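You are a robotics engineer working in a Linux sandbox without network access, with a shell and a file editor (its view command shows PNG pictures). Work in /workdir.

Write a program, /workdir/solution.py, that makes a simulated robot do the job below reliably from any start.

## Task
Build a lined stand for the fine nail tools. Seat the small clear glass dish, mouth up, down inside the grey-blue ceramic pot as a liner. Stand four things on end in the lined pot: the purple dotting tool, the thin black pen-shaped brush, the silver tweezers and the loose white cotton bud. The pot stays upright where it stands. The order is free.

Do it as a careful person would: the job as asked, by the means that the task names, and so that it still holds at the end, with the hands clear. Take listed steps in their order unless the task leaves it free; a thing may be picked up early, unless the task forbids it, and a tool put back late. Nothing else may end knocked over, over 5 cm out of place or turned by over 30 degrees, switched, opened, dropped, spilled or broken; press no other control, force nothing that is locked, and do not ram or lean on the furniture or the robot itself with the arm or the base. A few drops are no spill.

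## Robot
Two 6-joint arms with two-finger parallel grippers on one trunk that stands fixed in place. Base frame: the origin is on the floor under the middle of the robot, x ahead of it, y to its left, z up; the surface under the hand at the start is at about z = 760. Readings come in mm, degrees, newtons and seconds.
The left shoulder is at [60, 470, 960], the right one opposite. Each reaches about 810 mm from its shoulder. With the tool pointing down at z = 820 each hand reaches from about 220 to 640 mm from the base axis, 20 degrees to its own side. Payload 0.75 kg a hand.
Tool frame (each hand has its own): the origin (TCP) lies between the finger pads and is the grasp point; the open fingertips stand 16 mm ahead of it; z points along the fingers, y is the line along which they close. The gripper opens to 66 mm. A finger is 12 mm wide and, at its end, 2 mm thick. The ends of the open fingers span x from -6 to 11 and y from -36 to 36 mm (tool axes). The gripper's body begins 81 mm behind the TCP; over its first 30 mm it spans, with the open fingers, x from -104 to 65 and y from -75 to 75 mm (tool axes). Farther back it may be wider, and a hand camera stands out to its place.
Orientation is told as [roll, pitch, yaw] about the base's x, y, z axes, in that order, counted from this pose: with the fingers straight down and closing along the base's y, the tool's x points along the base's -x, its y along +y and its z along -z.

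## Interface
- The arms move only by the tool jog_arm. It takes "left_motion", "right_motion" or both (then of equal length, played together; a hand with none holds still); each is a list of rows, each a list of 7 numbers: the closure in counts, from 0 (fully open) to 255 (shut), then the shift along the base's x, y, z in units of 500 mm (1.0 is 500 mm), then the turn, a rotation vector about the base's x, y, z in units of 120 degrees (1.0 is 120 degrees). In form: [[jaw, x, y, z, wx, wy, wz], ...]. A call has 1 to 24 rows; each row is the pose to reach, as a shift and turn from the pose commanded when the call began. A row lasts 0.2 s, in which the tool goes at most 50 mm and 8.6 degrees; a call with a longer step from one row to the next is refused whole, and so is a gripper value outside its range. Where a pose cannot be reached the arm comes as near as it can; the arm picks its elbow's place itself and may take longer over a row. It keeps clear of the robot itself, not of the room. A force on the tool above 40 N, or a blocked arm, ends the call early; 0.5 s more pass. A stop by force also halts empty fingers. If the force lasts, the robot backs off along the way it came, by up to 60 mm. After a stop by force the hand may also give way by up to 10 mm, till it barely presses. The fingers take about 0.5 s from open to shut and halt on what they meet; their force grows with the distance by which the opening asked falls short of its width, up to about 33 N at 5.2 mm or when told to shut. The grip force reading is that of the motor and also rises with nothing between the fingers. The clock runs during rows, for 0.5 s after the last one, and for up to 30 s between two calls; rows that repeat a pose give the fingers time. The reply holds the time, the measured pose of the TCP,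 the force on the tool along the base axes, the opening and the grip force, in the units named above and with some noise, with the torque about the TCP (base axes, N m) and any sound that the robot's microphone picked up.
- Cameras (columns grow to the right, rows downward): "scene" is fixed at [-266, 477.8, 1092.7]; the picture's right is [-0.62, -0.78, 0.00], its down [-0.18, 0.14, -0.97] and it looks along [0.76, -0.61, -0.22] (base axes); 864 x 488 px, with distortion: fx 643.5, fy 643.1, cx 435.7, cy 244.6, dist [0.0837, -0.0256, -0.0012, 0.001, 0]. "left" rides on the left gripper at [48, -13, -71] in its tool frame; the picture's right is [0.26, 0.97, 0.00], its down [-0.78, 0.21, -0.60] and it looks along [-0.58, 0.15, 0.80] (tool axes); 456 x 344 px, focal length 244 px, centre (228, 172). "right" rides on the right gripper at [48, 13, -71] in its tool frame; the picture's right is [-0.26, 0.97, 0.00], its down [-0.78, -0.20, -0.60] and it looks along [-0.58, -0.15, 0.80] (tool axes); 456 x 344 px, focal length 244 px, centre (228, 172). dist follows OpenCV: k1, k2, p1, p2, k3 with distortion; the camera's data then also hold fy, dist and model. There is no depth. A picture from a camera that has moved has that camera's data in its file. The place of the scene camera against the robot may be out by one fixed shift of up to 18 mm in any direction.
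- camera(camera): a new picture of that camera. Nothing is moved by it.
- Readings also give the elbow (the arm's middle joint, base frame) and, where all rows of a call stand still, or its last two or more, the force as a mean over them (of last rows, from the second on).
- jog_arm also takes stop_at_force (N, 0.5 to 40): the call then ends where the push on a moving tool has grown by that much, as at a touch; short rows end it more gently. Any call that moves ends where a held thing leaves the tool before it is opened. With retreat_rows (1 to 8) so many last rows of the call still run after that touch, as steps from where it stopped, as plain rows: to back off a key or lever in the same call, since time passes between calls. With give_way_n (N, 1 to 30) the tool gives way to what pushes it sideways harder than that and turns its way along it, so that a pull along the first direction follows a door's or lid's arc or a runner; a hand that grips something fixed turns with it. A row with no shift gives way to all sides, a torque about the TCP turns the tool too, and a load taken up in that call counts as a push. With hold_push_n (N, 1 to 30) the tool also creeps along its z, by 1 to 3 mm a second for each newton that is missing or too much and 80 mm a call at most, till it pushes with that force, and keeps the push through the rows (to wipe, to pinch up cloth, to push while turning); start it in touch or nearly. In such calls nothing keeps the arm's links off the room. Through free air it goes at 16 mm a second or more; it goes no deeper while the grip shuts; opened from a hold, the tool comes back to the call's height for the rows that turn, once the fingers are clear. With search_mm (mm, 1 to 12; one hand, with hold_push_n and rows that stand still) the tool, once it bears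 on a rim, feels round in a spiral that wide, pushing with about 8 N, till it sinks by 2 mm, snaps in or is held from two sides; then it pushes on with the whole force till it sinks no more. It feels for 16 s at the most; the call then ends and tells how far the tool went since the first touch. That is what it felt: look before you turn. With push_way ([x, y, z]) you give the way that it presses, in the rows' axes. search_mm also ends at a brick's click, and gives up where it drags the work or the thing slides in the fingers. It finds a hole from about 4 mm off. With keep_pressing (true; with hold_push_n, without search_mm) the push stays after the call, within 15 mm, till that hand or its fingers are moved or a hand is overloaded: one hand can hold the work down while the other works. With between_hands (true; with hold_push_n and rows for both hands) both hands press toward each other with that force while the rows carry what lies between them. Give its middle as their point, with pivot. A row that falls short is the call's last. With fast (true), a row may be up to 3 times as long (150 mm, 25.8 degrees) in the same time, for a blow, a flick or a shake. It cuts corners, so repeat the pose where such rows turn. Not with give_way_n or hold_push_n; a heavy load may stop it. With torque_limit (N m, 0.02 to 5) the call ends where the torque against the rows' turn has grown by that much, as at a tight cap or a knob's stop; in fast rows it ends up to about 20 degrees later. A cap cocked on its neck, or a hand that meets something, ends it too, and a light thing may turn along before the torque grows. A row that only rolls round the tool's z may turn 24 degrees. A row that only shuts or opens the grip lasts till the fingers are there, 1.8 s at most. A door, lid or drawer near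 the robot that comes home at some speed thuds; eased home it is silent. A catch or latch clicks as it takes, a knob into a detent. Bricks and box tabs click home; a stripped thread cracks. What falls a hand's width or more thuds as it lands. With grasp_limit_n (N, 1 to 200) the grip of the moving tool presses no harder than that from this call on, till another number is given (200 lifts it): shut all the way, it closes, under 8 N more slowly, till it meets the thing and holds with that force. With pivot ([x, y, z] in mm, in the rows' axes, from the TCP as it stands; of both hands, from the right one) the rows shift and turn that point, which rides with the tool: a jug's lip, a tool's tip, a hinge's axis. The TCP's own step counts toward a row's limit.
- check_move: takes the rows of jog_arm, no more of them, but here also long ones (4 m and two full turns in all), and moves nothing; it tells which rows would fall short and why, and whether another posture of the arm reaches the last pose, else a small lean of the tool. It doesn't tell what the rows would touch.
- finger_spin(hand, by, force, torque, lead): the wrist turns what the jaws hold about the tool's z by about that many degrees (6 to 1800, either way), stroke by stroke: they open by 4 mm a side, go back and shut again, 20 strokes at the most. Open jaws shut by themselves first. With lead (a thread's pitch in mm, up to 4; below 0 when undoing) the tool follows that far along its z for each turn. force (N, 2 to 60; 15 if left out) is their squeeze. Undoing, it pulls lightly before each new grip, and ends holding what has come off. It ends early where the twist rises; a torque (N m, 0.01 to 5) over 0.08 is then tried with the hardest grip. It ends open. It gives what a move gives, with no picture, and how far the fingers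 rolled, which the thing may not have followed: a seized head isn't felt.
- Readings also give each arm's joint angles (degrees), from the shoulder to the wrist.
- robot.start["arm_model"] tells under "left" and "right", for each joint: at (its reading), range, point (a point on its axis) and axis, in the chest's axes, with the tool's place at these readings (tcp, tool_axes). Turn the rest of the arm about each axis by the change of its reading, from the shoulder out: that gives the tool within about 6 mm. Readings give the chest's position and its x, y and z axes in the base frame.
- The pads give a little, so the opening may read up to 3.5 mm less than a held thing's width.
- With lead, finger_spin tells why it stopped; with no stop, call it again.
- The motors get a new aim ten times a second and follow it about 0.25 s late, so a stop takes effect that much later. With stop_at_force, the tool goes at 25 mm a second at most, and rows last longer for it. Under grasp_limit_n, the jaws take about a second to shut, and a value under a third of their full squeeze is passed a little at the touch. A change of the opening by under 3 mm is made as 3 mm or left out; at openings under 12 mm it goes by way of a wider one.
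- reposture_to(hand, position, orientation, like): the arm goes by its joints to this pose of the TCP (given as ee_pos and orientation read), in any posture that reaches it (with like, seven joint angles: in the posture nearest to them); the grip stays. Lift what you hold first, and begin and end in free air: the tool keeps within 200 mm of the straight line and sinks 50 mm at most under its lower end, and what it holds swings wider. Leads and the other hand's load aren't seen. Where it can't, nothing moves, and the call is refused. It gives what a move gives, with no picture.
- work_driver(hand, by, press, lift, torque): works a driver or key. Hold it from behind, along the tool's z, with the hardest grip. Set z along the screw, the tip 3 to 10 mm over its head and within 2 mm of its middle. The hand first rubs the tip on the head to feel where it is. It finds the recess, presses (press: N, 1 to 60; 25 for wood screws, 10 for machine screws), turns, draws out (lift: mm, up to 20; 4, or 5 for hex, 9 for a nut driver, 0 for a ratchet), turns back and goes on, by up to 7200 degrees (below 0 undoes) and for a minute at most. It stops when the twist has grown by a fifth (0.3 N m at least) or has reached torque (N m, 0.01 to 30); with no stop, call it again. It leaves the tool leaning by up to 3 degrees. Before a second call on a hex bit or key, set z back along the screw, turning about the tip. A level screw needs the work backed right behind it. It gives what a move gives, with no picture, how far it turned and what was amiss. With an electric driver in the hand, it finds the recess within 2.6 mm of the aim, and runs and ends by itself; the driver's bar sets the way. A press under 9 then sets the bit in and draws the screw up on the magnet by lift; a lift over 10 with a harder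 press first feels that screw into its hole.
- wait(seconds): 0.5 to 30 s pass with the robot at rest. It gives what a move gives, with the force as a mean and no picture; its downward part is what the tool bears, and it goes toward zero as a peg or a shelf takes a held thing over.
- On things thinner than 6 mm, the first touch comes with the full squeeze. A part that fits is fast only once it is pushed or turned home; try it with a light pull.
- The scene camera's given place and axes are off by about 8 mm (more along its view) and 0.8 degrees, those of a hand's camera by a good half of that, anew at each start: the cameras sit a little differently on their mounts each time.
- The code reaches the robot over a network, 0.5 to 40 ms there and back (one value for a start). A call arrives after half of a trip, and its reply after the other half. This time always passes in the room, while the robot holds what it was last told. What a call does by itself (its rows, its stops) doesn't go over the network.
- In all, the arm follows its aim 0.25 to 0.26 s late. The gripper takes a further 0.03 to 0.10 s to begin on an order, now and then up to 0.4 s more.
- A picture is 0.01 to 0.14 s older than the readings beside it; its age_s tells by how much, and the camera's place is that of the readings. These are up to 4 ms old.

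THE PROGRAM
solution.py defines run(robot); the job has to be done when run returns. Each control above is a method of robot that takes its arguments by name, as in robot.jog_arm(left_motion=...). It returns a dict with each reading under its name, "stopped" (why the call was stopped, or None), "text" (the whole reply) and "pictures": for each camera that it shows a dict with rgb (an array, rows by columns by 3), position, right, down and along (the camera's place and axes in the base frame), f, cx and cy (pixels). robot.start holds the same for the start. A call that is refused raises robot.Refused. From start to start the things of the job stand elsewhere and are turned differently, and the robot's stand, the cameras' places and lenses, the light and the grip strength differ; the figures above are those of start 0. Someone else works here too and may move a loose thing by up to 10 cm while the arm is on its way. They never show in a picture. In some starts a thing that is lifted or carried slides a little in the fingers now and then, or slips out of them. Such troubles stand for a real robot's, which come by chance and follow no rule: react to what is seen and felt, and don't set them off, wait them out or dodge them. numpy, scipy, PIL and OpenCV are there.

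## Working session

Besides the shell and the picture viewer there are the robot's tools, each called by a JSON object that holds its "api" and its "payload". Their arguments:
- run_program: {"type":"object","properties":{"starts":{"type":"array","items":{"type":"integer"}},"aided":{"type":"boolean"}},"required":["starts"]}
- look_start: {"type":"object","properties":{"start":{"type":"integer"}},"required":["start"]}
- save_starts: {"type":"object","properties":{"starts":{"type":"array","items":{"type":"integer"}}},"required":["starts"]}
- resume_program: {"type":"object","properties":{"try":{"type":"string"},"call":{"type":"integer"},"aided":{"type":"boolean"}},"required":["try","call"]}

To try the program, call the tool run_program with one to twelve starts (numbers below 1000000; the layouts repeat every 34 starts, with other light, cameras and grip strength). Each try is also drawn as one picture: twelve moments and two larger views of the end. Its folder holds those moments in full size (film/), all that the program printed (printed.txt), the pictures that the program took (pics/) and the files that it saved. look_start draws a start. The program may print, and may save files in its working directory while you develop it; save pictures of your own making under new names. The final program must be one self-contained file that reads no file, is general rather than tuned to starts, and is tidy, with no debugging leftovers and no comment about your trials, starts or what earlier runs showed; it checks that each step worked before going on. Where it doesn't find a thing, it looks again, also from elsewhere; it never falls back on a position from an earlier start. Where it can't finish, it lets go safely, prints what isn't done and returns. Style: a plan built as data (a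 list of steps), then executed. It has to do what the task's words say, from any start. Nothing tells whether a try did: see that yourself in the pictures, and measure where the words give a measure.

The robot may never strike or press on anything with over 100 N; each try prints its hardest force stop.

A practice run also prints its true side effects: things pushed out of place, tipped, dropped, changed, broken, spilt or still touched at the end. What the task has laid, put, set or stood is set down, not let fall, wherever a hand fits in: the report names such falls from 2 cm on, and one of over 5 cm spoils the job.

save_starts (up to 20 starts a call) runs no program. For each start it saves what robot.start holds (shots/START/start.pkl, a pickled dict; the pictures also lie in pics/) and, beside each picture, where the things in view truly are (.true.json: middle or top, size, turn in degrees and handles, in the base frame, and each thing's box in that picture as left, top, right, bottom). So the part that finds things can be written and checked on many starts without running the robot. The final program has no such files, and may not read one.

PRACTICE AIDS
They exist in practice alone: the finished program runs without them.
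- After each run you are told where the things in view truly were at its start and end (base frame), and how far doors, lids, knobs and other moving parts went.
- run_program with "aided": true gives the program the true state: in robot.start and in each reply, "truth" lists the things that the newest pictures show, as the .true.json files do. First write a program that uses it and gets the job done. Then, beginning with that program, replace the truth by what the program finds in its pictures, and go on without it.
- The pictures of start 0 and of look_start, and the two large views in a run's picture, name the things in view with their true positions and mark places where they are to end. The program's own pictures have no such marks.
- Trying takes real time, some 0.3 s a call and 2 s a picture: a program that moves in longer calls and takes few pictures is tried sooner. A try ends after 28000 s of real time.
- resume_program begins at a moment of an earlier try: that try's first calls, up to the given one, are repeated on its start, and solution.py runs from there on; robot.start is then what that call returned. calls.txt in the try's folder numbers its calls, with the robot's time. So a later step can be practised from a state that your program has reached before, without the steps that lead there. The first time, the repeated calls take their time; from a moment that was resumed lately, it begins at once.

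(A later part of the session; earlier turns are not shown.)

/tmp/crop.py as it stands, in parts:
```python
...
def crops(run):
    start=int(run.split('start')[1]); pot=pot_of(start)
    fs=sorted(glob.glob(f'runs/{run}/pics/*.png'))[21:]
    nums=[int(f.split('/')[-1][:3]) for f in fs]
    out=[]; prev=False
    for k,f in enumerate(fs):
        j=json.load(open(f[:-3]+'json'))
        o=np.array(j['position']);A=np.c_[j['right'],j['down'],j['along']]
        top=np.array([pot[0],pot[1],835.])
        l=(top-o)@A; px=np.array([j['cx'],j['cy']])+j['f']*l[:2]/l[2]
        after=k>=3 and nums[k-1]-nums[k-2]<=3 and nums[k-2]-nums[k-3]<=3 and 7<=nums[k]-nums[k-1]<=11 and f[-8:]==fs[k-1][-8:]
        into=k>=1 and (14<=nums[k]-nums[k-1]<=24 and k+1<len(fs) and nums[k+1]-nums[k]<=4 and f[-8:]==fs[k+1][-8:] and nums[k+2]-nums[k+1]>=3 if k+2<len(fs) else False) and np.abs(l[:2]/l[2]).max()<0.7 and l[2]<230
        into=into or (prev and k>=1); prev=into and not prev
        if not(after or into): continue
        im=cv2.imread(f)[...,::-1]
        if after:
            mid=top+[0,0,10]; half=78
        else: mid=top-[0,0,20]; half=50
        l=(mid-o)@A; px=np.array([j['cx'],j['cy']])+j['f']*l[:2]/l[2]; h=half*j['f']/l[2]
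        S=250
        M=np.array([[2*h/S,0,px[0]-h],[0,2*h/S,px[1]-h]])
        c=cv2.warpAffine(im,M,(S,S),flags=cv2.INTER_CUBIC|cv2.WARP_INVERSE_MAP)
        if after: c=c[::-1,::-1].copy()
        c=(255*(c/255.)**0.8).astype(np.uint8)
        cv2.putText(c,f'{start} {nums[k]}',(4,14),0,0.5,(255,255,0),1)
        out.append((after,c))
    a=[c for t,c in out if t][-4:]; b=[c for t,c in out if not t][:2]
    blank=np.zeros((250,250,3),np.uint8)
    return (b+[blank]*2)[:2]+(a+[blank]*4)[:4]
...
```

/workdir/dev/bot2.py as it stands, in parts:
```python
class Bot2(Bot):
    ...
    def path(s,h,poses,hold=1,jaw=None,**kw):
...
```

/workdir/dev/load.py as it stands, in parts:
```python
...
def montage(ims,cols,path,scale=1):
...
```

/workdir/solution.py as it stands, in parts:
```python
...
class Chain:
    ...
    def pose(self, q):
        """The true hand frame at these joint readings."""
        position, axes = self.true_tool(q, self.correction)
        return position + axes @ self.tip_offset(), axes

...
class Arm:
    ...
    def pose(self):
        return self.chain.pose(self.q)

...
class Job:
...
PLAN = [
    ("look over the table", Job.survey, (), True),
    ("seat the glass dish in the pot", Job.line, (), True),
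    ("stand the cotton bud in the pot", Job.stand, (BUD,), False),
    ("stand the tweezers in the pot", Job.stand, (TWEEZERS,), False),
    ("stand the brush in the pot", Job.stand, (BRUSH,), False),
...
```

{"api": "run_program", "payload": {"starts": [61218,102018,105404,108819,112232,115613,119020,122427,125812,129231,132623,136006]}}

```text
start 61218: the program ran to its end; ended at 421 s after 246 calls; force stops 0; side effects: none; picture: runs/031_start61218/film.png
truly, at the start (base frame, mm): glass dish middle [437.0, -119.0, 774.0], turned 161.0 degrees; tool pot middle [464.0, 5.0, 795.0], turned 19.0 degrees; dotting tool middle [383.0, 157.0, 764.0], turned -90.0 degrees; clean-up brush middle [340.0, 167.0, 764.0], turned -90.0 degrees; decal tweezers middle [328.0, -55.0, 765.0], turned -5.0 degrees; cotton bud middle [340.0, 10.0, 762.0], turned 0.0 degrees; tweezers arm middle [323.0, -50.0, 764.0], turned to -0.0 degrees (shut 0.0, open 4.0); practice nail on the grey stand middle [533.0, 215.0, 778.0], turned -78.0 degrees; practice nail on the white stand middle [540.0, 270.0, 778.0], turned -95.0 degrees; practice nail on the black stand middle [600.0, 275.0, 778.0], turned -104.0 degrees; polish brush cap middle [641.0, 85.0, 770.0], turned 32.0 degrees; polish brush cap middle [555.0, -155.0, 798.0], turned -115.0 degrees; silver stamping polish middle [555.0, -65.0, 785.0], turned -80.0 degrees; penguin stamping plate middle [639.0, 112.0, 762.0], turned 126.0 degrees; flowered work mat middle [648.0, 100.0, 761.0], turned -90.0 degrees; jelly stamper head middle [670.0, 265.0, 813.0], slid to -0.0 (shut 0.0, open 4.0)
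truly, at the end (base frame, mm): tool pot middle [465.0, 4.0, 795.0], turned 16.0 degrees; dotting tool middle [481.0, -2.0, 831.0], turned -27.0 degrees; clean-up brush middle [485.0, -11.0, 833.0], turned 1.0 degrees; decal tweezers middle [485.0, 2.0, 823.0], turned -37.0 degrees; polish brush cap middle [570.0, -280.0, 798.0], turned -59.0 degrees; practice nail on the white stand middle [540.0, 270.0, 778.0], turned -95.0 degrees; polish brush cap middle [565.0, -215.0, 798.0], turned -101.0 degrees; gel polish bottle middle [570.0, -280.0, 783.0], turned -59.0 degrees; practice nail on the grey stand middle [533.0, 215.0, 778.0], turned -78.0 degrees; white stamping polish middle [565.0, -215.0, 783.0], turned -101.0 degrees; polish brush cap middle [555.0, -155.0, 798.0], turned -115.0 degrees; polish brush cap middle [635.0, -220.0, 798.0], turned -73.0 degrees; blue stamping polish middle [555.0, -155.0, 783.0], turned -115.0 degrees
truly, parts that move: tweezers arm turns from 0 (shut) to 4 (open) degrees: -0 at the start, -0 to 4.2 on the way, -0 at the end; jelly stamper head slides from 0 (shut) to 4 (open) mm: -0 at the start, -0 to -0 on the way, -0 at the end
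Done: the lined pot holds all four things.

start 102018: the program ran to its end; ended at 424 s after 246 calls; force stops 0; side effects: none; picture: runs/031_start102018/film.png
truly, at the start (base frame, mm): glass dish middle [437.0, -119.0, 774.0], turned 161.0 degrees; tool pot middle [464.0, 5.0, 795.0], turned 19.0 degrees; dotting tool middle [383.0, 157.0, 764.0], turned -90.0 degrees; clean-up brush middle [340.0, 168.0, 764.0], turned -90.0 degrees; decal tweezers middle [328.0, -55.0, 765.0], turned -5.0 degrees; cotton bud middle [340.0, 10.0, 762.0], turned 0.0 degrees; tweezers arm middle [323.0, -50.0, 764.0], turned to -0.0 degrees (shut 0.0, open 4.0); polish brush cap middle [555.0, -155.0, 798.0], turned -115.0 degrees; practice nail on the grey stand middle [533.0, 215.0, 778.0], turned -78.0 degrees; polish brush cap middle [565.0, -215.0, 798.0], turned -101.0 degrees; practice nail on the white stand middle [540.0, 270.0, 778.0], turned -95.0 degrees; silver stamping polish middle [555.0, -65.0, 785.0], turned -80.0 degrees; blue stamping polish middle [555.0, -155.0, 783.0], turned -115.0 degrees; white stamping polish middle [565.0, -215.0, 783.0], turned -101.0 degrees; polish brush cap middle [570.0, -280.0, 798.0], turned -59.0 degrees; polish brush cap middle [625.0, -160.0, 798.0], turned -87.0 degrees
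truly, at the end (base frame, mm): tool pot middle [464.0, 5.0, 795.0], turned 19.0 degrees; dotting tool middle [472.0, 9.0, 835.0], turned -21.0 degrees; clean-up brush middle [484.0, -8.0, 830.0], turned -1.0 degrees; decal tweezers middle [484.0, 4.0, 822.0], turned -32.0 degrees; cotton bud middle [479.0, 5.0, 806.0], turned 98.0 degrees; polish brush cap middle [570.0, -280.0, 798.0], turned -59.0 degrees; practice nail on the yellow stand middle [555.0, 415.0, 777.0], turned -68.0 degrees; practice nail on the pink stand middle [550.0, 355.0, 777.0], turned -86.0 degrees; practice nail on the white stand middle [540.0, 270.0, 778.0], turned -95.0 degrees; gel polish bottle middle [570.0, -280.0, 783.0], turned -59.0 degrees; practice nail on the grey stand middle [533.0, 215.0, 778.0], turned -78.0 degrees; polish brush cap middle [555.0, -155.0, 798.0], turned -115.0 degrees; practice nail on the green stand middle [610.0, 355.0, 777.0], turned -77.0 degrees; practice nail on the purple stand middle [622.0, 418.0, 777.0], turned -98.0 degrees; practice nail on the black stand middle [600.0, 275.0, 778.0], turned -104.0 degrees
truly, parts that move: tweezers arm turns from 0 (shut) to 4 (open) degrees: -0 at the start, -0 to 4.2 on the way, -0 at the end; jelly stamper head slides from 0 (shut) to 4 (open) mm: -0 at the start, -0 to -0 on the way, -0 at the end; dispenser lid turns from 0 (shut) to 125 (open) degrees: 0 at the start, 0 to 0 on the way, 0 at the end; mixer power key slides from 0 (shut) to 2 (open) mm: -0 at the start, -0 to -0 on the way, -0 at the end; mixer cup slides from 0 (shut) to 3 (open) mm: -0 at the start, -0 to -0 on the way, -0 at the end
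Done: the lined pot holds all four things.

start 105404: the program ran to its end; ended at 497 s after 287 calls; force stops 0; side effects: none; picture: runs/031_start105404/film.png
truly, at the start (base frame, mm): glass dish middle [433.0, -162.0, 774.0], turned 62.0 degrees; tool pot middle [554.0, -11.0, 795.0], turned -150.0 degrees; dotting tool middle [483.0, 57.0, 764.0], turned -90.0 degrees; clean-up brush middle [440.0, 67.0, 764.0], turned -90.0 degrees; decal tweezers middle [339.0, -190.0, 765.0], turned -94.0 degrees; cotton bud middle [440.0, -90.0, 762.0], turned 0.0 degrees; tweezers arm middle [344.0, -184.0, 764.0], turned to -0.0 degrees (shut 0.0, open 4.0); practice nail on the grey stand middle [633.0, 115.0, 778.0], turned -78.0 degrees; practice nail on the white stand middle [640.0, 170.0, 778.0], turned -95.0 degrees; practice nail on the pink stand middle [650.0, 255.0, 777.0], turned -86.0 degrees
truly, at the end (base frame, mm): tool pot middle [554.0, -11.0, 795.0], turned -150.0 degrees; dotting tool middle [576.0, -2.0, 833.0], turned -18.0 degrees; clean-up brush middle [574.0, -22.0, 830.0], turned -20.0 degrees; decal tweezers middle [575.0, -13.0, 825.0], turned 7.0 degrees; cotton bud middle [573.0, -14.0, 808.0], turned 78.0 degrees; polish brush cap middle [670.0, -380.0, 798.0], turned -59.0 degrees; polish brush cap middle [665.0, -315.0, 798.0], turned -101.0 degrees; polish brush cap middle [655.0, -255.0, 798.0], turned -115.0 degrees
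truly, parts that move: tweezers arm turns from 0 (shut) to 4 (open) degrees: -0 at the start, -0 to 4.2 on the way, -0 at the end; jelly stamper head slides from 0 (shut) to 4 (open) mm: -0 at the start, -0 to -0 on the way, -0 at the end; sticky roll turns from 0 (shut) to 360 (open) degrees: -0 at the start, -0 to -0 on the way, -0 at the end
The cotton bud is hard to see in the pot, but it is nowhere on the table.
Done: the lined pot holds all four things.

start 108819: the program ran to its end; ended at 481 s after 285 calls; force stops 0; side effects: none; picture: runs/031_start108819/film.png
truly, at the start (base frame, mm): glass dish middle [478.0, -191.0, 774.0], turned 121.0 degrees; tool pot middle [484.0, -18.0, 795.0], turned 34.0 degrees; dotting tool middle [433.0, 107.0, 764.0], turned -90.0 degrees; clean-up brush middle [390.0, 118.0, 764.0], turned -90.0 degrees; decal tweezers middle [376.0, -208.0, 765.0], turned -44.0 degrees; cotton bud middle [390.0, -40.0, 762.0], turned 0.0 degrees; tweezers arm middle [375.0, -200.0, 764.0], turned to -0.0 degrees (shut 0.0, open 4.0); polish brush cap middle [605.0, -205.0, 798.0], turned -115.0 degrees; polish brush cap middle [615.0, -265.0, 798.0], turned -101.0 degrees; silver stamping polish middle [605.0, -115.0, 785.0], turned -80.0 degrees; blue stamping polish middle [605.0, -205.0, 783.0], turned -115.0 degrees; white stamping polish middle [615.0, -265.0, 783.0], turned -101.0 degrees; polish brush cap middle [620.0, -330.0, 798.0], turned -59.0 degrees; practice nail on the grey stand middle [583.0, 165.0, 778.0], turned -78.0 degrees; polish brush cap middle [675.0, -210.0, 798.0], turned -87.0 degrees
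truly, at the end (base frame, mm): tool pot middle [485.0, -19.0, 795.0], turned 30.0 degrees; dotting tool middle [499.0, -14.0, 833.0], turned 10.0 degrees; clean-up brush middle [508.0, -28.0, 833.0], turned 4.0 degrees; decal tweezers middle [505.0, -18.0, 823.0], turned -29.0 degrees; polish brush cap middle [620.0, -330.0, 798.0], turned -59.0 degrees; polish brush cap middle [615.0, -265.0, 798.0], turned -101.0 degrees; gel polish bottle middle [620.0, -330.0, 783.0], turned -59.0 degrees; polish brush cap middle [605.0, -205.0, 798.0], turned -115.0 degrees; white stamping polish middle [615.0, -265.0, 783.0], turned -101.0 degrees
truly, parts that move: tweezers arm turns from 0 (shut) to 4 (open) degrees: -0 at the start, -0 to 4.2 on the way, -0 at the end; jelly stamper head slides from 0 (shut) to 4 (open) mm: -0 at the start, -0 to -0 on the way, -0 at the end; sticky roll turns from 0 (shut) to 360 (open) degrees: -0 at the start, -0 to -0 on the way, -0 at the end
The pair of tweezers is hard to see in the pot, but it is nowhere on the table.
Done: the lined pot holds all four things.

start 112232: the program ran to its end; ended at 526 s after 302 calls; force stops 0; side effects: none; picture: runs/031_start112232/film.png
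truly, at the start (base frame, mm): glass dish middle [439.0, -91.0, 774.0], turned -66.0 degrees; tool pot middle [514.0, 26.0, 795.0], turned 8.0 degrees; dotting tool middle [433.0, 107.0, 764.0], turned -90.0 degrees; clean-up brush middle [390.0, 118.0, 764.0], turned -90.0 degrees; decal tweezers middle [323.0, -125.0, 765.0], turned 77.0 degrees; cotton bud middle [390.0, -40.0, 762.0], turned 0.0 degrees; tweezers arm middle [316.0, -130.0, 764.0], turned to -0.0 degrees (shut 0.0, open 4.0); practice nail on the grey stand middle [583.0, 165.0, 778.0], turned -78.0 degrees; polish brush cap middle [605.0, -205.0, 798.0], turned -115.0 degrees; practice nail on the white stand middle [590.0, 220.0, 778.0], turned -95.0 degrees; silver stamping polish middle [605.0, -115.0, 785.0], turned -80.0 degrees; blue stamping polish middle [605.0, -205.0, 783.0], turned -115.0 degrees; polish brush cap middle [615.0, -265.0, 798.0], turned -101.0 degrees; practice nail on the pink stand middle [600.0, 305.0, 777.0], turned -86.0 degrees; practice nail on the black stand middle [650.0, 225.0, 778.0], turned -104.0 degrees; white stamping polish middle [615.0, -265.0, 783.0], turned -101.0 degrees
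truly, at the end (base frame, mm): tool pot middle [514.0, 26.0, 795.0], turned 9.0 degrees; dotting tool middle [536.0, 35.0, 833.0], turned -3.0 degrees; clean-up brush middle [537.0, 17.0, 835.0], turned -2.0 degrees; polish brush cap middle [620.0, -330.0, 798.0], turned -59.0 degrees; polish brush cap middle [615.0, -265.0, 798.0], turned -101.0 degrees; gel polish bottle middle [620.0, -330.0, 783.0], turned -59.0 degrees; polish brush cap middle [605.0, -205.0, 798.0], turned -115.0 degrees; white stamping polish middle [615.0, -265.0, 783.0], turned -101.0 degrees; practice nail on the white stand middle [590.0, 220.0, 778.0], turned -95.0 degrees
truly, parts that move: tweezers arm turns from 0 (shut) to 4 (open) degrees: -0 at the start, -0 to 4.2 on the way, -0 at the end; jelly stamper head slides from 0 (shut) to 4 (open) mm: -0 at the start, -0 to -0 on the way, -0 at the end; sticky roll turns from 0 (shut) to 360 (open) degrees: -0 at the start, -0 to -0 on the way, -0 at the end
Done: the lined pot holds all four things.

start 115613: the program ran to its end; ended at 523 s after 308 calls; force stops 0; side effects: none; picture: runs/031_start115613/film.png
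truly, at the start (base frame, mm): glass dish middle [495.0, -67.0, 774.0], turned -17.0 degrees; tool pot middle [500.0, 61.0, 795.0], turned 111.0 degrees; dotting tool middle [433.0, 207.0, 764.0], turned -90.0 degrees; clean-up brush middle [390.0, 218.0, 764.0], turned -90.0 degrees; decal tweezers middle [420.0, -170.0, 765.0], turned -67.0 degrees; cotton bud middle [390.0, 60.0, 762.0], turned 0.0 degrees; tweezers arm middle [422.0, -162.0, 764.0], turned to -0.0 degrees (shut 0.0, open 4.0); practice nail on the grey stand middle [583.0, 265.0, 778.0], turned -78.0 degrees; silver stamping polish middle [605.0, -15.0, 785.0], turned -80.0 degrees; practice nail on the white stand middle [590.0, 320.0, 778.0], turned -95.0 degrees; polish brush cap middle [605.0, -105.0, 798.0], turned -115.0 degrees; polish brush cap middle [615.0, -165.0, 798.0], turned -101.0 degrees; polish brush cap middle [691.0, 136.0, 770.0], turned 32.0 degrees
truly, at the end (base frame, mm): tool pot middle [502.0, 63.0, 795.0], turned 108.0 degrees; dotting tool middle [518.0, 60.0, 833.0], turned -35.0 degrees; clean-up brush middle [525.0, 53.0, 834.0], turned -16.0 degrees; decal tweezers middle [523.0, 63.0, 825.0], turned 15.0 degrees; practice nail on the white stand middle [590.0, 320.0, 778.0], turned -95.0 degrees; polish brush cap middle [620.0, -230.0, 798.0], turned -59.0 degrees; practice nail on the grey stand middle [583.0, 265.0, 778.0], turned -78.0 degrees; gel polish bottle middle [620.0, -230.0, 783.0], turned -59.0 degrees
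truly, parts that move: tweezers arm turns from 0 (shut) to 4 (open) degrees: -0 at the start, -0 to 4.2 on the way, -0 at the end; jelly stamper head slides from 0 (shut) to 4 (open) mm: -0 at the start, -0 to -0 on the way, -0 at the end
The cotton bud is hard to see in the pot, but it is nowhere on the table.
Done: the lined pot holds all four things.

start 119020: the program ran to its end; ended at 416 s after 245 calls; force stops 0; side effects: none; picture: runs/031_start119020/film.png
truly, at the start (base frame, mm): glass dish middle [450.0, -94.0, 774.0], turned -136.0 degrees; tool pot middle [501.0, 3.0, 795.0], turned 23.0 degrees; dotting tool middle [433.0, 57.0, 764.0], turned -90.0 degrees; clean-up brush middle [390.0, 67.0, 764.0], turned -90.0 degrees; decal tweezers middle [346.0, -137.0, 765.0], turned 130.0 degrees; cotton bud middle [390.0, -90.0, 762.0], turned 0.0 degrees; tweezers arm middle [346.0, -146.0, 764.0], turned to -0.0 degrees (shut 0.0, open 4.0); polish brush cap middle [605.0, -255.0, 798.0], turned -115.0 degrees; silver stamping polish middle [605.0, -165.0, 785.0], turned -80.0 degrees; polish brush cap middle [615.0, -315.0, 798.0], turned -101.0 degrees; blue stamping polish middle [605.0, -255.0, 783.0], turned -115.0 degrees; practice nail on the grey stand middle [583.0, 115.0, 778.0], turned -78.0 degrees; practice nail on the white stand middle [590.0, 170.0, 778.0], turned -95.0 degrees; white stamping polish middle [615.0, -315.0, 783.0], turned -101.0 degrees; polish brush cap middle [620.0, -380.0, 798.0], turned -59.0 degrees; polish brush cap middle [675.0, -260.0, 798.0], turned -87.0 degrees
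truly, at the end (base frame, mm): tool pot middle [501.0, 1.0, 795.0], turned 20.0 degrees; dotting tool middle [509.0, 4.0, 835.0], turned -13.0 degrees; clean-up brush middle [522.0, -7.0, 830.0], turned 40.0 degrees; decal tweezers middle [513.0, 13.0, 823.0], turned 74.0 degrees; cotton bud middle [511.0, -13.0, 807.0], turned 69.0 degrees; polish brush cap middle [620.0, -380.0, 798.0], turned -59.0 degrees; polish brush cap middle [615.0, -315.0, 798.0], turned -101.0 degrees; polish brush cap middle [605.0, -255.0, 798.0], turned -115.0 degrees; gel polish bottle middle [620.0, -380.0, 783.0], turned -59.0 degrees; white stamping polish middle [615.0, -315.0, 783.0], turned -101.0 degrees; blue stamping polish middle [605.0, -255.0, 783.0], turned -115.0 degrees; practice nail on the yellow stand middle [605.0, 315.0, 777.0], turned -68.0 degrees; practice nail on the pink stand middle [600.0, 255.0, 777.0], turned -86.0 degrees; polish brush cap middle [685.0, -320.0, 798.0], turned -73.0 degrees
truly, parts that move: tweezers arm turns from 0 (shut) to 4 (open) degrees: -0 at the start, -0 to 4.2 on the way, -0 at the end; jelly stamper head slides from 0 (shut) to 4 (open) mm: -0 at the start, -0 to -0 on the way, -0 at the end; sticky roll turns from 0 (shut) to 360 (open) degrees: -0 at the start, -0 to -0 on the way, -0 at the end
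Done: the lined pot holds all four things.

start 122427: the program ran to its end; ended at 541 s after 315 calls; force stops 0; side effects: none; picture: runs/031_start122427/film.png
truly, at the start (base frame, mm): glass dish middle [462.0, -174.0, 774.0], turned 130.0 degrees; tool pot middle [514.0, 60.0, 795.0], turned -78.0 degrees; dotting tool middle [433.0, 107.0, 764.0], turned -90.0 degrees; clean-up brush middle [390.0, 117.0, 764.0], turned -90.0 degrees; decal tweezers middle [338.0, -142.0, 765.0], turned 146.0 degrees; cotton bud middle [390.0, -40.0, 762.0], turned 0.0 degrees; tweezers arm middle [340.0, -149.0, 764.0], turned to -0.0 degrees (shut 0.0, open 4.0); polish brush cap middle [605.0, -205.0, 798.0], turned -115.0 degrees; practice nail on the grey stand middle [583.0, 165.0, 778.0], turned -78.0 degrees; silver stamping polish middle [605.0, -115.0, 785.0], turned -80.0 degrees; practice nail on the white stand middle [590.0, 220.0, 778.0], turned -95.0 degrees; polish brush cap middle [615.0, -265.0, 798.0], turned -101.0 degrees; blue stamping polish middle [605.0, -205.0, 783.0], turned -115.0 degrees; white stamping polish middle [615.0, -265.0, 783.0], turned -101.0 degrees; polish brush cap middle [620.0, -330.0, 798.0], turned -59.0 degrees; practice nail on the pink stand middle [600.0, 305.0, 777.0], turned -86.0 degrees
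truly, at the end (base frame, mm): tool pot middle [514.0, 60.0, 795.0], turned -78.0 degrees; dotting tool middle [530.0, 57.0, 832.0], turned 13.0 degrees; clean-up brush middle [535.0, 48.0, 831.0], turned 28.0 degrees; cotton bud middle [536.0, 56.0, 809.0], turned -18.0 degrees; polish brush cap middle [620.0, -330.0, 798.0], turned -59.0 degrees; practice nail on the yellow stand middle [605.0, 365.0, 777.0], turned -68.0 degrees; gel polish bottle middle [620.0, -330.0, 783.0], turned -59.0 degrees; practice nail on the pink stand middle [600.0, 305.0, 777.0], turned -86.0 degrees; practice nail on the white stand middle [590.0, 220.0, 778.0], turned -95.0 degrees
truly, parts that move: tweezers arm turns from 0 (shut) to 4 (open) degrees: -0 at the start, -0 to 4.2 on the way, -0 at the end; jelly stamper head slides from 0 (shut) to 4 (open) mm: -0 at the start, -0 to -0 on the way, -0 at the end; sticky roll turns from 0 (shut) to 360 (open) degrees: -0 at the start, -0 to -0 on the way, -0 at the end; dispenser lid turns from 0 (shut) to 125 (open) degrees: 0 at the start, 0 to 0 on the way, 0 at the end
Done: the lined pot holds all four things.

start 125812: the program ran to its end; ended at 489 s after 275 calls; force stops 0; side effects: none; picture: runs/031_start125812/film.png
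truly, at the start (base frame, mm): glass dish middle [486.0, -78.0, 774.0], turned -1.0 degrees; tool pot middle [513.0, 101.0, 795.0], turned 88.0 degrees; dotting tool middle [433.0, 107.0, 764.0], turned -90.0 degrees; clean-up brush middle [390.0, 118.0, 764.0], turned -90.0 degrees; decal tweezers middle [419.0, -67.0, 765.0], turned 88.0 degrees; cotton bud middle [390.0, -40.0, 762.0], turned 0.0 degrees; tweezers arm middle [414.0, -73.0, 764.0], turned to -0.0 degrees (shut 0.0, open 4.0); polish brush cap middle [605.0, -205.0, 798.0], turned -115.0 degrees; silver stamping polish middle [605.0, -115.0, 785.0], turned -80.0 degrees; practice nail on the grey stand middle [583.0, 165.0, 778.0], turned -78.0 degrees; blue stamping polish middle [605.0, -205.0, 783.0], turned -115.0 degrees; polish brush cap middle [615.0, -265.0, 798.0], turned -101.0 degrees; practice nail on the white stand middle [590.0, 220.0, 778.0], turned -95.0 degrees; white stamping polish middle [615.0, -265.0, 783.0], turned -101.0 degrees; polish brush cap middle [675.0, -210.0, 798.0], turned -87.0 degrees; polish brush cap middle [620.0, -330.0, 798.0], turned -59.0 degrees
truly, at the end (base frame, mm): tool pot middle [512.0, 100.0, 795.0], turned 87.0 degrees; dotting tool middle [527.0, 96.0, 831.0], turned 0.0 degrees; clean-up brush middle [534.0, 91.0, 830.0], turned 36.0 degrees; polish brush cap middle [620.0, -330.0, 798.0], turned -59.0 degrees; polish brush cap middle [615.0, -265.0, 798.0], turned -101.0 degrees; practice nail on the yellow stand middle [605.0, 365.0, 777.0], turned -68.0 degrees; practice nail on the pink stand middle [600.0, 305.0, 777.0], turned -86.0 degrees; gel polish bottle middle [620.0, -330.0, 783.0], turned -59.0 degrees; polish brush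 cap middle [605.0, -205.0, 798.0], turned -115.0 degrees; white stamping polish middle [615.0, -265.0, 783.0], turned -101.0 degrees; practice nail on the white stand middle [590.0, 220.0, 778.0], turned -95.0 degrees; tweezers arm middle [530.0, 101.0, 818.0], turned to -0.0 degrees (shut 0.0, open 4.0)
truly, parts that move: tweezers arm turns from 0 (shut) to 4 (open) degrees: -0 at the start, -0 to 4.2 on the way, -0 at the end; jelly stamper head slides from 0 (shut) to 4 (open) mm: -0 at the start, -0 to -0 on the way, -0 at the end; dispenser lid turns from 0 (shut) to 125 (open) degrees: 0 at the start, 0 to 0 on the way, 0 at the end
Done: the lined pot holds all four things.

start 129231: the program ran to its end; ended at 522 s after 299 calls; force stops 0; side effects: none; picture: runs/031_start129231/film.png
truly, at the start (base frame, mm): glass dish middle [413.0, -118.0, 774.0], turned -175.0 degrees; tool pot middle [415.0, 17.0, 795.0], turned 74.0 degrees; dotting tool middle [383.0, 157.0, 764.0], turned -90.0 degrees; clean-up brush middle [340.0, 168.0, 764.0], turned -90.0 degrees; decal tweezers middle [327.0, 23.0, 765.0], turned 91.0 degrees; cotton bud middle [340.0, 10.0, 762.0], turned 0.0 degrees; tweezers arm middle [323.0, 16.0, 764.0], turned to -0.0 degrees (shut 0.0, open 4.0); polish brush cap middle [555.0, -155.0, 798.0], turned -115.0 degrees; silver stamping polish middle [555.0, -65.0, 785.0], turned -80.0 degrees; blue stamping polish middle [555.0, -155.0, 783.0], turned -115.0 degrees; polish brush cap middle [565.0, -215.0, 798.0], turned -101.0 degrees; white stamping polish middle [565.0, -215.0, 783.0], turned -101.0 degrees; polish brush cap middle [625.0, -160.0, 798.0], turned -87.0 degrees; polish brush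 cap middle [570.0, -280.0, 798.0], turned -59.0 degrees; black stamping polish middle [625.0, -160.0, 783.0], turned -87.0 degrees; practice nail on the grey stand middle [533.0, 215.0, 778.0], turned -78.0 degrees
truly, at the end (base frame, mm): tool pot middle [415.0, 17.0, 795.0], turned 74.0 degrees; dotting tool middle [429.0, 14.0, 831.0], turned 27.0 degrees; clean-up brush middle [434.0, 4.0, 830.0], turned 25.0 degrees; decal tweezers middle [433.0, 19.0, 822.0], turned -168.0 degrees; polish brush cap middle [570.0, -280.0, 798.0], turned -59.0 degrees; practice nail on the white stand middle [540.0, 270.0, 778.0], turned -95.0 degrees; polish brush cap middle [565.0, -215.0, 798.0], turned -101.0 degrees; gel polish bottle middle [570.0, -280.0, 783.0], turned -59.0 degrees; practice nail on the grey stand middle [533.0, 215.0, 778.0], turned -78.0 degrees; white stamping polish middle [565.0, -215.0, 783.0], turned -101.0 degrees; polish brush cap middle [555.0, -155.0, 798.0], turned -115.0 degrees; practice nail on the black stand middle [600.0, 275.0, 778.0], turned -104.0 degrees; polish brush cap middle [635.0, -220.0, 798.0], turned -73.0 degrees; blue stamping polish middle [555.0, -155.0, 783.0], turned -115.0 degrees
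truly, parts that move: tweezers arm turns from 0 (shut) to 4 (open) degrees: -0 at the start, -0 to 4.2 on the way, -0 at the end; jelly stamper head slides from 0 (shut) to 4 (open) mm: -0 at the start, -0 to -0 on the way, -0 at the end
Done: the lined pot holds all four things.

start 132623: the program ran to its end; ended at 431 s after 247 calls; force stops 0; side effects: none; picture: runs/031_start132623/film.png
truly, at the start (base frame, mm): glass dish middle [464.0, -49.0, 774.0], turned 106.0 degrees; tool pot middle [503.0, 53.0, 795.0], turned 103.0 degrees; dotting tool middle [433.0, 107.0, 764.0], turned -90.0 degrees; clean-up brush middle [390.0, 117.0, 764.0], turned -90.0 degrees; decal tweezers middle [534.0, -236.0, 765.0], turned -63.0 degrees; cotton bud middle [390.0, -40.0, 762.0], turned 0.0 degrees; tweezers arm middle [536.0, -228.0, 764.0], turned to -0.0 degrees (shut 0.0, open 4.0); practice nail on the grey stand middle [583.0, 165.0, 778.0], turned -78.0 degrees; polish brush cap middle [605.0, -205.0, 798.0], turned -115.0 degrees; practice nail on the white stand middle [590.0, 220.0, 778.0], turned -95.0 degrees
truly, at the end (base frame, mm): tool pot middle [503.0, 53.0, 795.0], turned 103.0 degrees; dotting tool middle [519.0, 51.0, 831.0], turned 32.0 degrees; clean-up brush middle [526.0, 46.0, 831.0], turned -17.0 degrees; decal tweezers middle [523.0, 56.0, 823.0], turned 18.0 degrees; cotton bud middle [522.0, 49.0, 808.0], turned -97.0 degrees; polish brush cap middle [620.0, -330.0, 798.0], turned -59.0 degrees; polish brush cap middle [615.0, -265.0, 798.0], turned -101.0 degrees; gel polish bottle middle [620.0, -330.0, 783.0], turned -59.0 degrees; polish brush cap middle [605.0, -205.0, 798.0], turned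 -115.0 degrees; white stamping polish middle [615.0, -265.0, 783.0], turned -101.0 degrees
truly, parts that move: tweezers arm turns from 0 (shut) to 4 (open) degrees: -0 at the start, -0 to 4.2 on the way, -0 at the end; jelly stamper head slides from 0 (shut) to 4 (open) mm: -0 at the start, -0 to -0 on the way, -0 at the end; sticky roll turns from 0 (shut) to 360 (open) degrees: -0 at the start, -0 to -0 on the way, -0 at the end
Done: the lined pot holds all four things.

start 136006: the program ran to its end; ended at 517 s after 296 calls; force stops 0; side effects: none; picture: runs/031_start136006/film.png
truly, at the start (base frame, mm): glass dish middle [377.0, -122.0, 774.0], turned 124.0 degrees; tool pot middle [445.0, 115.0, 795.0], turned 150.0 degrees; dotting tool middle [383.0, 157.0, 764.0], turned -90.0 degrees; clean-up brush middle [340.0, 168.0, 764.0], turned -90.0 degrees; decal tweezers middle [319.0, -124.0, 765.0], turned 103.0 degrees; cotton bud middle [340.0, 10.0, 762.0], turned 0.0 degrees; tweezers arm middle [315.0, -131.0, 764.0], turned to -0.0 degrees (shut 0.0, open 4.0); polish brush cap middle [555.0, -155.0, 798.0], turned -115.0 degrees; polish brush cap middle [565.0, -215.0, 798.0], turned -101.0 degrees; silver stamping polish middle [555.0, -65.0, 785.0], turned -80.0 degrees; blue stamping polish middle [555.0, -155.0, 783.0], turned -115.0 degrees; white stamping polish middle [565.0, -215.0, 783.0], turned -101.0 degrees; polish brush cap middle [570.0, -280.0, 798.0], turned -59.0 degrees; polish brush cap middle [625.0, -160.0, 798.0], turned -87.0 degrees; polish brush cap middle [635.0, -220.0, 798.0], turned -73.0 degrees; gel polish bottle middle [570.0, -280.0, 783.0], turned -59.0 degrees
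truly, at the end (base frame, mm): tool pot middle [445.0, 115.0, 795.0], turned 150.0 degrees; dotting tool middle [461.0, 114.0, 832.0], turned 17.0 degrees; clean-up brush middle [467.0, 110.0, 830.0], turned -10.0 degrees; decal tweezers middle [464.0, 121.0, 823.0], turned -18.0 degrees; polish brush cap middle [570.0, -280.0, 798.0], turned -59.0 degrees; practice nail on the white stand middle [540.0, 270.0, 778.0], turned -95.0 degrees; polish brush cap middle [565.0, -215.0, 798.0], turned -101.0 degrees; gel polish bottle middle [570.0, -280.0, 783.0], turned -59.0 degrees; tweezers arm middle [460.0, 126.0, 819.0], turned to -0.0 degrees (shut 0.0, open 4.0); practice nail on the grey stand middle [533.0, 215.0, 778.0], turned -78.0 degrees; white stamping polish middle [565.0, -215.0, 783.0], turned -101.0 degrees; polish brush cap middle [555.0, -155.0, 798.0], turned -115.0 degrees; practice nail on the black stand middle [600.0, 275.0, 778.0], turned -104.0 degrees; polish brush cap middle [635.0, -220.0, 798.0], turned -73.0 degrees; blue stamping polish middle [555.0, -155.0, 783.0], turned -115.0 degrees
truly, parts that move: tweezers arm turns from 0 (shut) to 4 (open) degrees: -0 at the start, -0 to 4.2 on the way, -0 at the end; jelly stamper head slides from 0 (shut) to 4 (open) mm: -0 at the start, -0 to -0 on the way, -0 at the end
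Done: the lined pot holds all four things.
```

```bash
cd /workdir; sed -i 's/14<=nums\[k\]-nums\[k-1\]<=24 and k+1<len(fs) and nums\[k+1\]-nums\[k\]<=4/17<=nums[k]-nums[k-1]<=34 and k+1<len(fs) and 3<=nums[k+1]-nums[k]<=5/; s/S=250/S=230/; s/np.zeros((250,250,3)/np.zeros((230,230,3)/' /tmp/crop.py
python3 /tmp/crop.py /tmp/a.png 031_start{61218,102018,105404,108819,112232,115613}; python3 /tmp/crop.py /tmp/b.png 031_start{119020,122427,125812,129231,132623,136006}
```

```text
(no output)
```

View /tmp/a.png

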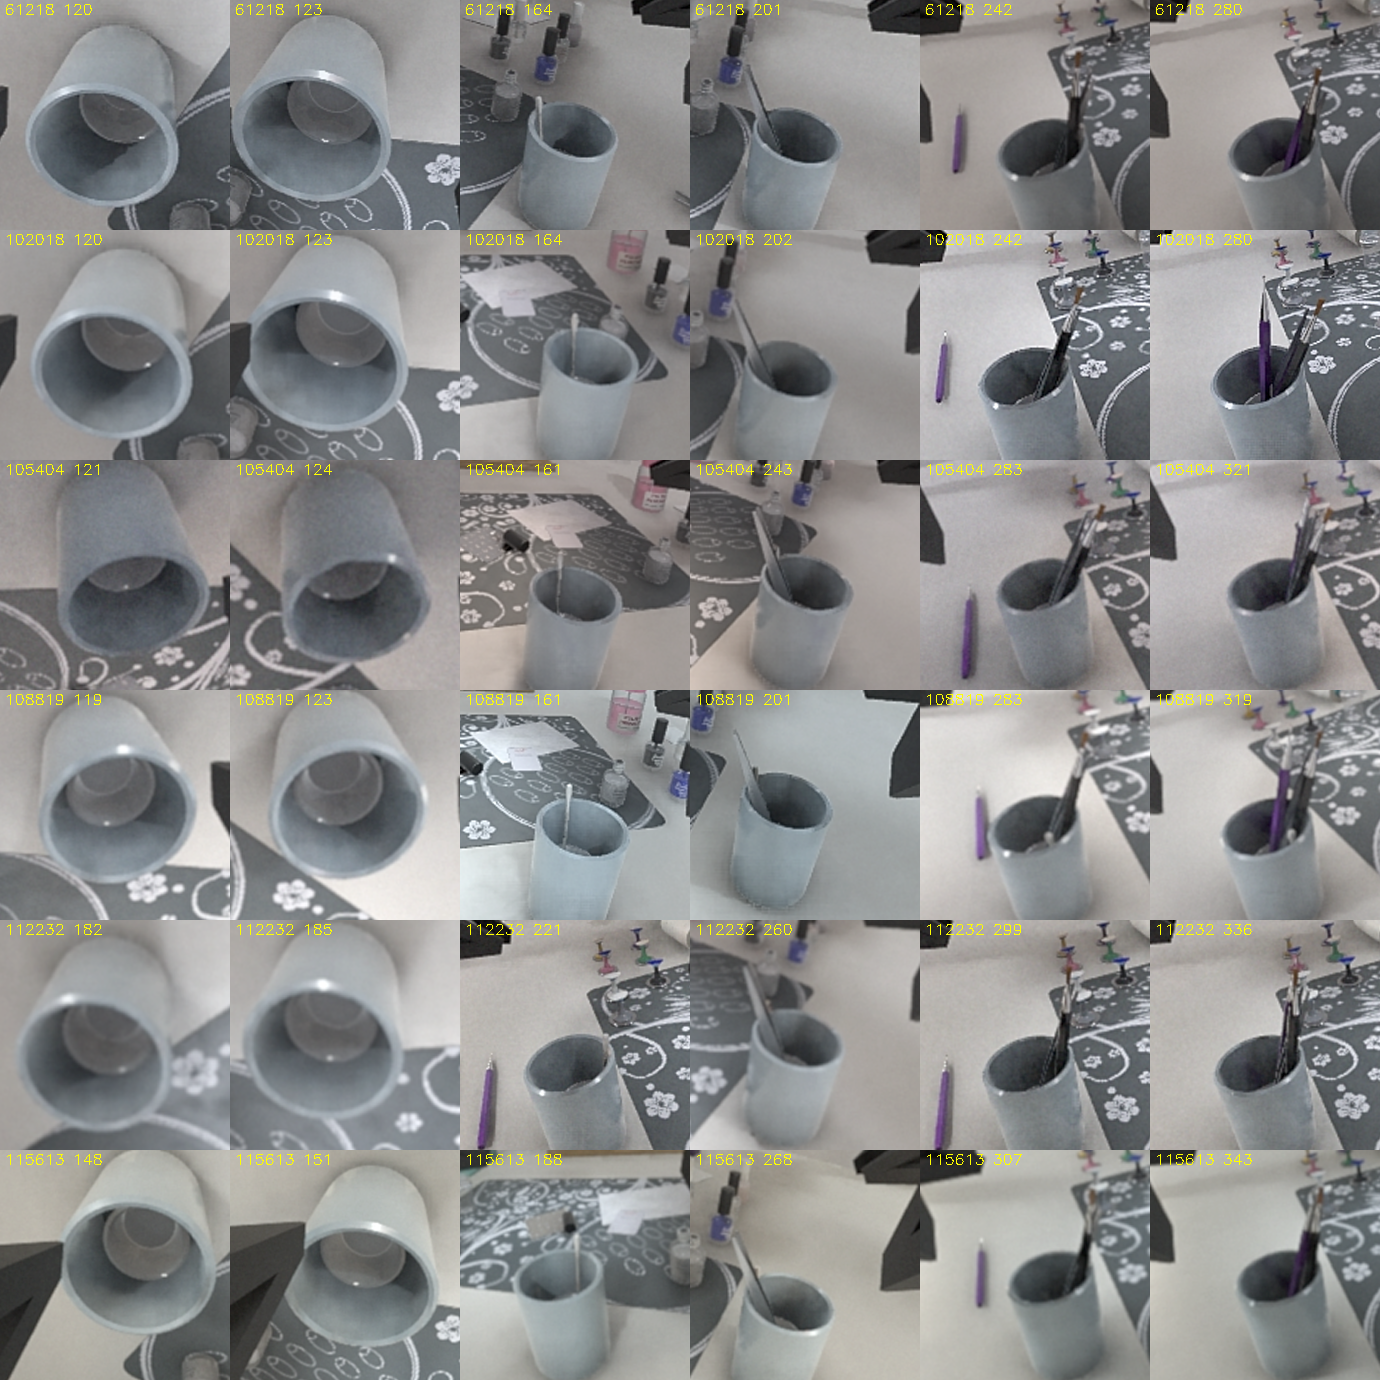

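View /tmp/b.png

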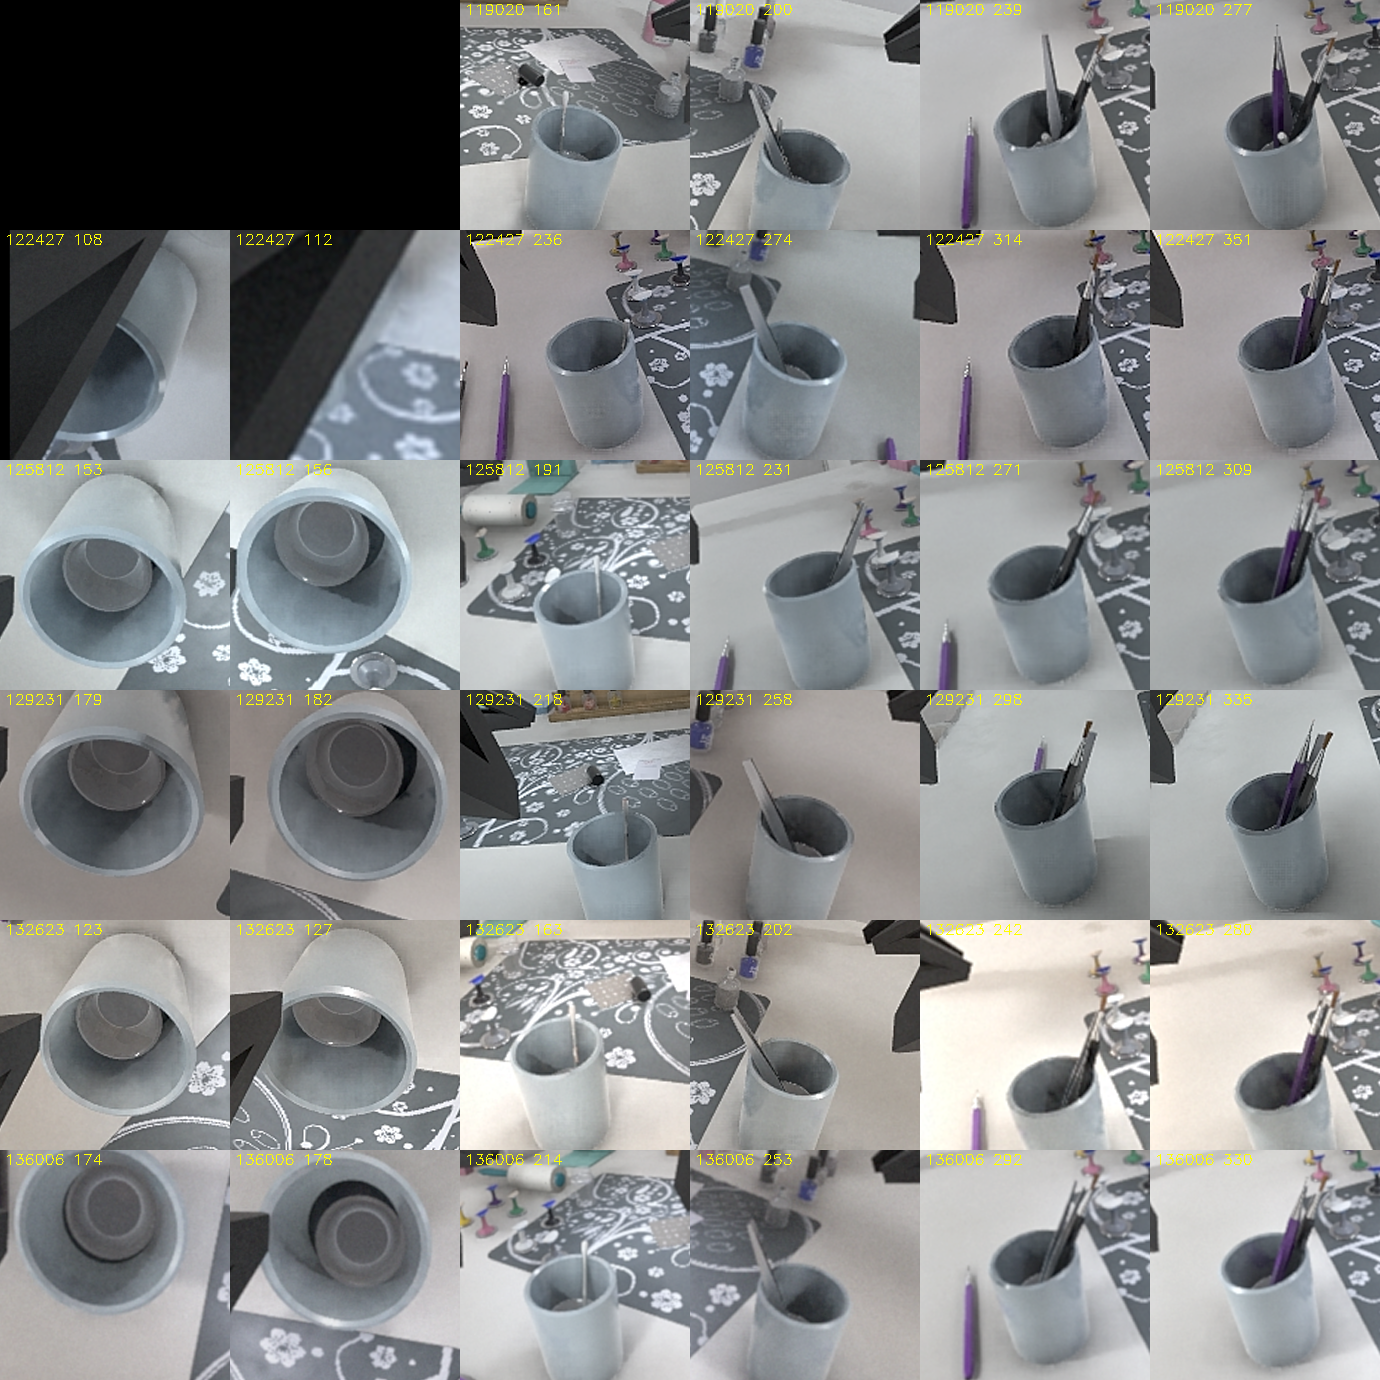

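```bash
cd /workdir; python3 - <<'E'
import sys,cv2,glob
sys.path.insert(0,'dev')
from load import montage
ims=[]
for s in (119020,122427):
    fs=sorted(glob.glob(f'runs/031_start{s}/pics/*.png')); n=[int(f.split('/')[-1][:3]) for f in fs]
    k=[i for i in range(22,len(n)) if n[i]-n[i-1]>=17][-1]
    for f in fs[k:k+2]:
        im=cv2.imread(f)[20:220,120:340,::-1].copy(); cv2.putText(im,f'{s} {f.split("/")[-1][:3]}',(4,14),0,0.5,(255,255,0),1); ims.append(im)
montage(ims,4,'/tmp/m.png',1.3)
E
cp /tmp/final_v2.py solution.py; cat >> solution.py <<'E'

_leave = Job.leave_dish
def leave(self, tip, axes):
    arm = self.grasp.arm; real = arm.grip; n = [0]
    def grip(o):
        n[0] += 1
        if n[0] > 2:
            real(o); print(o, arm.opening, np.round(arm.pose[0] - tip, 1))
    arm.grip = grip
    _leave(self, tip, axes); del arm.grip
Job.leave_dish = leave
PLAN[:] = PLAN[:2]
E
```

```text
(no output)
```

View /tmp/m.png

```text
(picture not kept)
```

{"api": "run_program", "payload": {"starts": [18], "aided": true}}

```text
start 18: the program ran to its end; ended at 195 s after 108 calls; force stops 0; side effects: none; picture: runs/032_start18/film.png
truly, at the start (base frame, mm): glass dish middle [437.0, -119.0, 774.0], turned 161.0 degrees; tool pot middle [464.0, 5.0, 795.0], turned 19.0 degrees; dotting tool middle [383.0, 157.0, 764.0], turned -90.0 degrees; clean-up brush middle [340.0, 168.0, 764.0], turned -90.0 degrees; decal tweezers middle [328.0, -55.0, 765.0], turned -5.0 degrees; cotton bud middle [340.0, 10.0, 762.0], turned 0.0 degrees; tweezers arm middle [323.0, -50.0, 764.0], turned to -0.0 degrees (shut 0.0, open 4.0); polish brush cap middle [555.0, -155.0, 798.0], turned -115.0 degrees; silver stamping polish middle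 [555.0, -65.0, 785.0], turned -80.0 degrees; polish brush cap middle [565.0, -215.0, 798.0], turned -101.0 degrees; blue stamping polish middle [555.0, -155.0, 783.0], turned -115.0 degrees; white stamping polish middle [565.0, -215.0, 783.0], turned -101.0 degrees; polish brush cap middle [625.0, -160.0, 798.0], turned -87.0 degrees; polish brush cap middle [570.0, -280.0, 798.0], turned -59.0 degrees; polish brush cap middle [635.0, -220.0, 798.0], turned -73.0 degrees; black stamping polish middle [625.0, -160.0, 783.0], turned -87.0 degrees
truly, at the end (base frame, mm): glass dish middle [466.0, 7.0, 780.0], turned 108.0 degrees; tool pot middle [463.0, 4.0, 795.0], turned 18.0 degrees; dotting tool middle [383.0, 157.0, 764.0], turned -90.0 degrees; clean-up brush middle [340.0, 168.0, 764.0], turned -90.0 degrees; decal tweezers middle [328.0, -55.0, 765.0], turned -5.0 degrees; cotton bud middle [340.0, 10.0, 762.0], turned 0.0 degrees; practice nail on the pink stand middle [550.0, 355.0, 777.0], turned -86.0 degrees; practice nail on the yellow stand middle [555.0, 415.0, 777.0], turned -68.0 degrees; practice nail on the white stand middle [540.0, 270.0, 778.0], turned -95.0 degrees; practice nail on the grey stand middle [533.0, 215.0, 778.0], turned -78.0 degrees; practice nail on the green stand middle [610.0, 355.0, 777.0], turned -77.0 degrees; practice nail on the purple stand middle [622.0, 418.0, 777.0], turned -98.0 degrees; practice nail on the black stand middle [600.0, 275.0, 778.0], turned -104.0 degrees; polish brush cap middle [555.0, -155.0, 798.0], turned -115.0 degrees; jelly stamper head middle [670.0, 265.0, 813.0], slid to -0.0 (shut 0.0, open 4.0)
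truly, parts that move: tweezers arm turns from 0 (shut) to 4 (open) degrees: -0 at the start, -0 to -0 on the way, -0 at the end; jelly stamper head slides from 0 (shut) to 4 (open) mm: -0 at the start, -0 to -0 on the way, -0 at the end; dispenser lid turns from 0 (shut) to 125 (open) degrees: 0 at the start, 0 to 0 on the way, 0 at the end; mixer power key slides from 0 (shut) to 2 (open) mm: -0 at the start, -0 to -0 on the way, -0 at the end
0 4.0 [-1.2  0.3 21.9]
12 11.8 [-1.4 -0.4 -1.3]
17 16.8 [-1.1 -1.   2.8]
0 0.0 [ 1.1  1.4 27.1]
Done: the lined pot holds all four things.
```

```bash
cd /workdir; cp /tmp/final_v2.py solution.py; cmp solution.py runs/031_start61218/solution.py && echo restored
```

```text
restored
```

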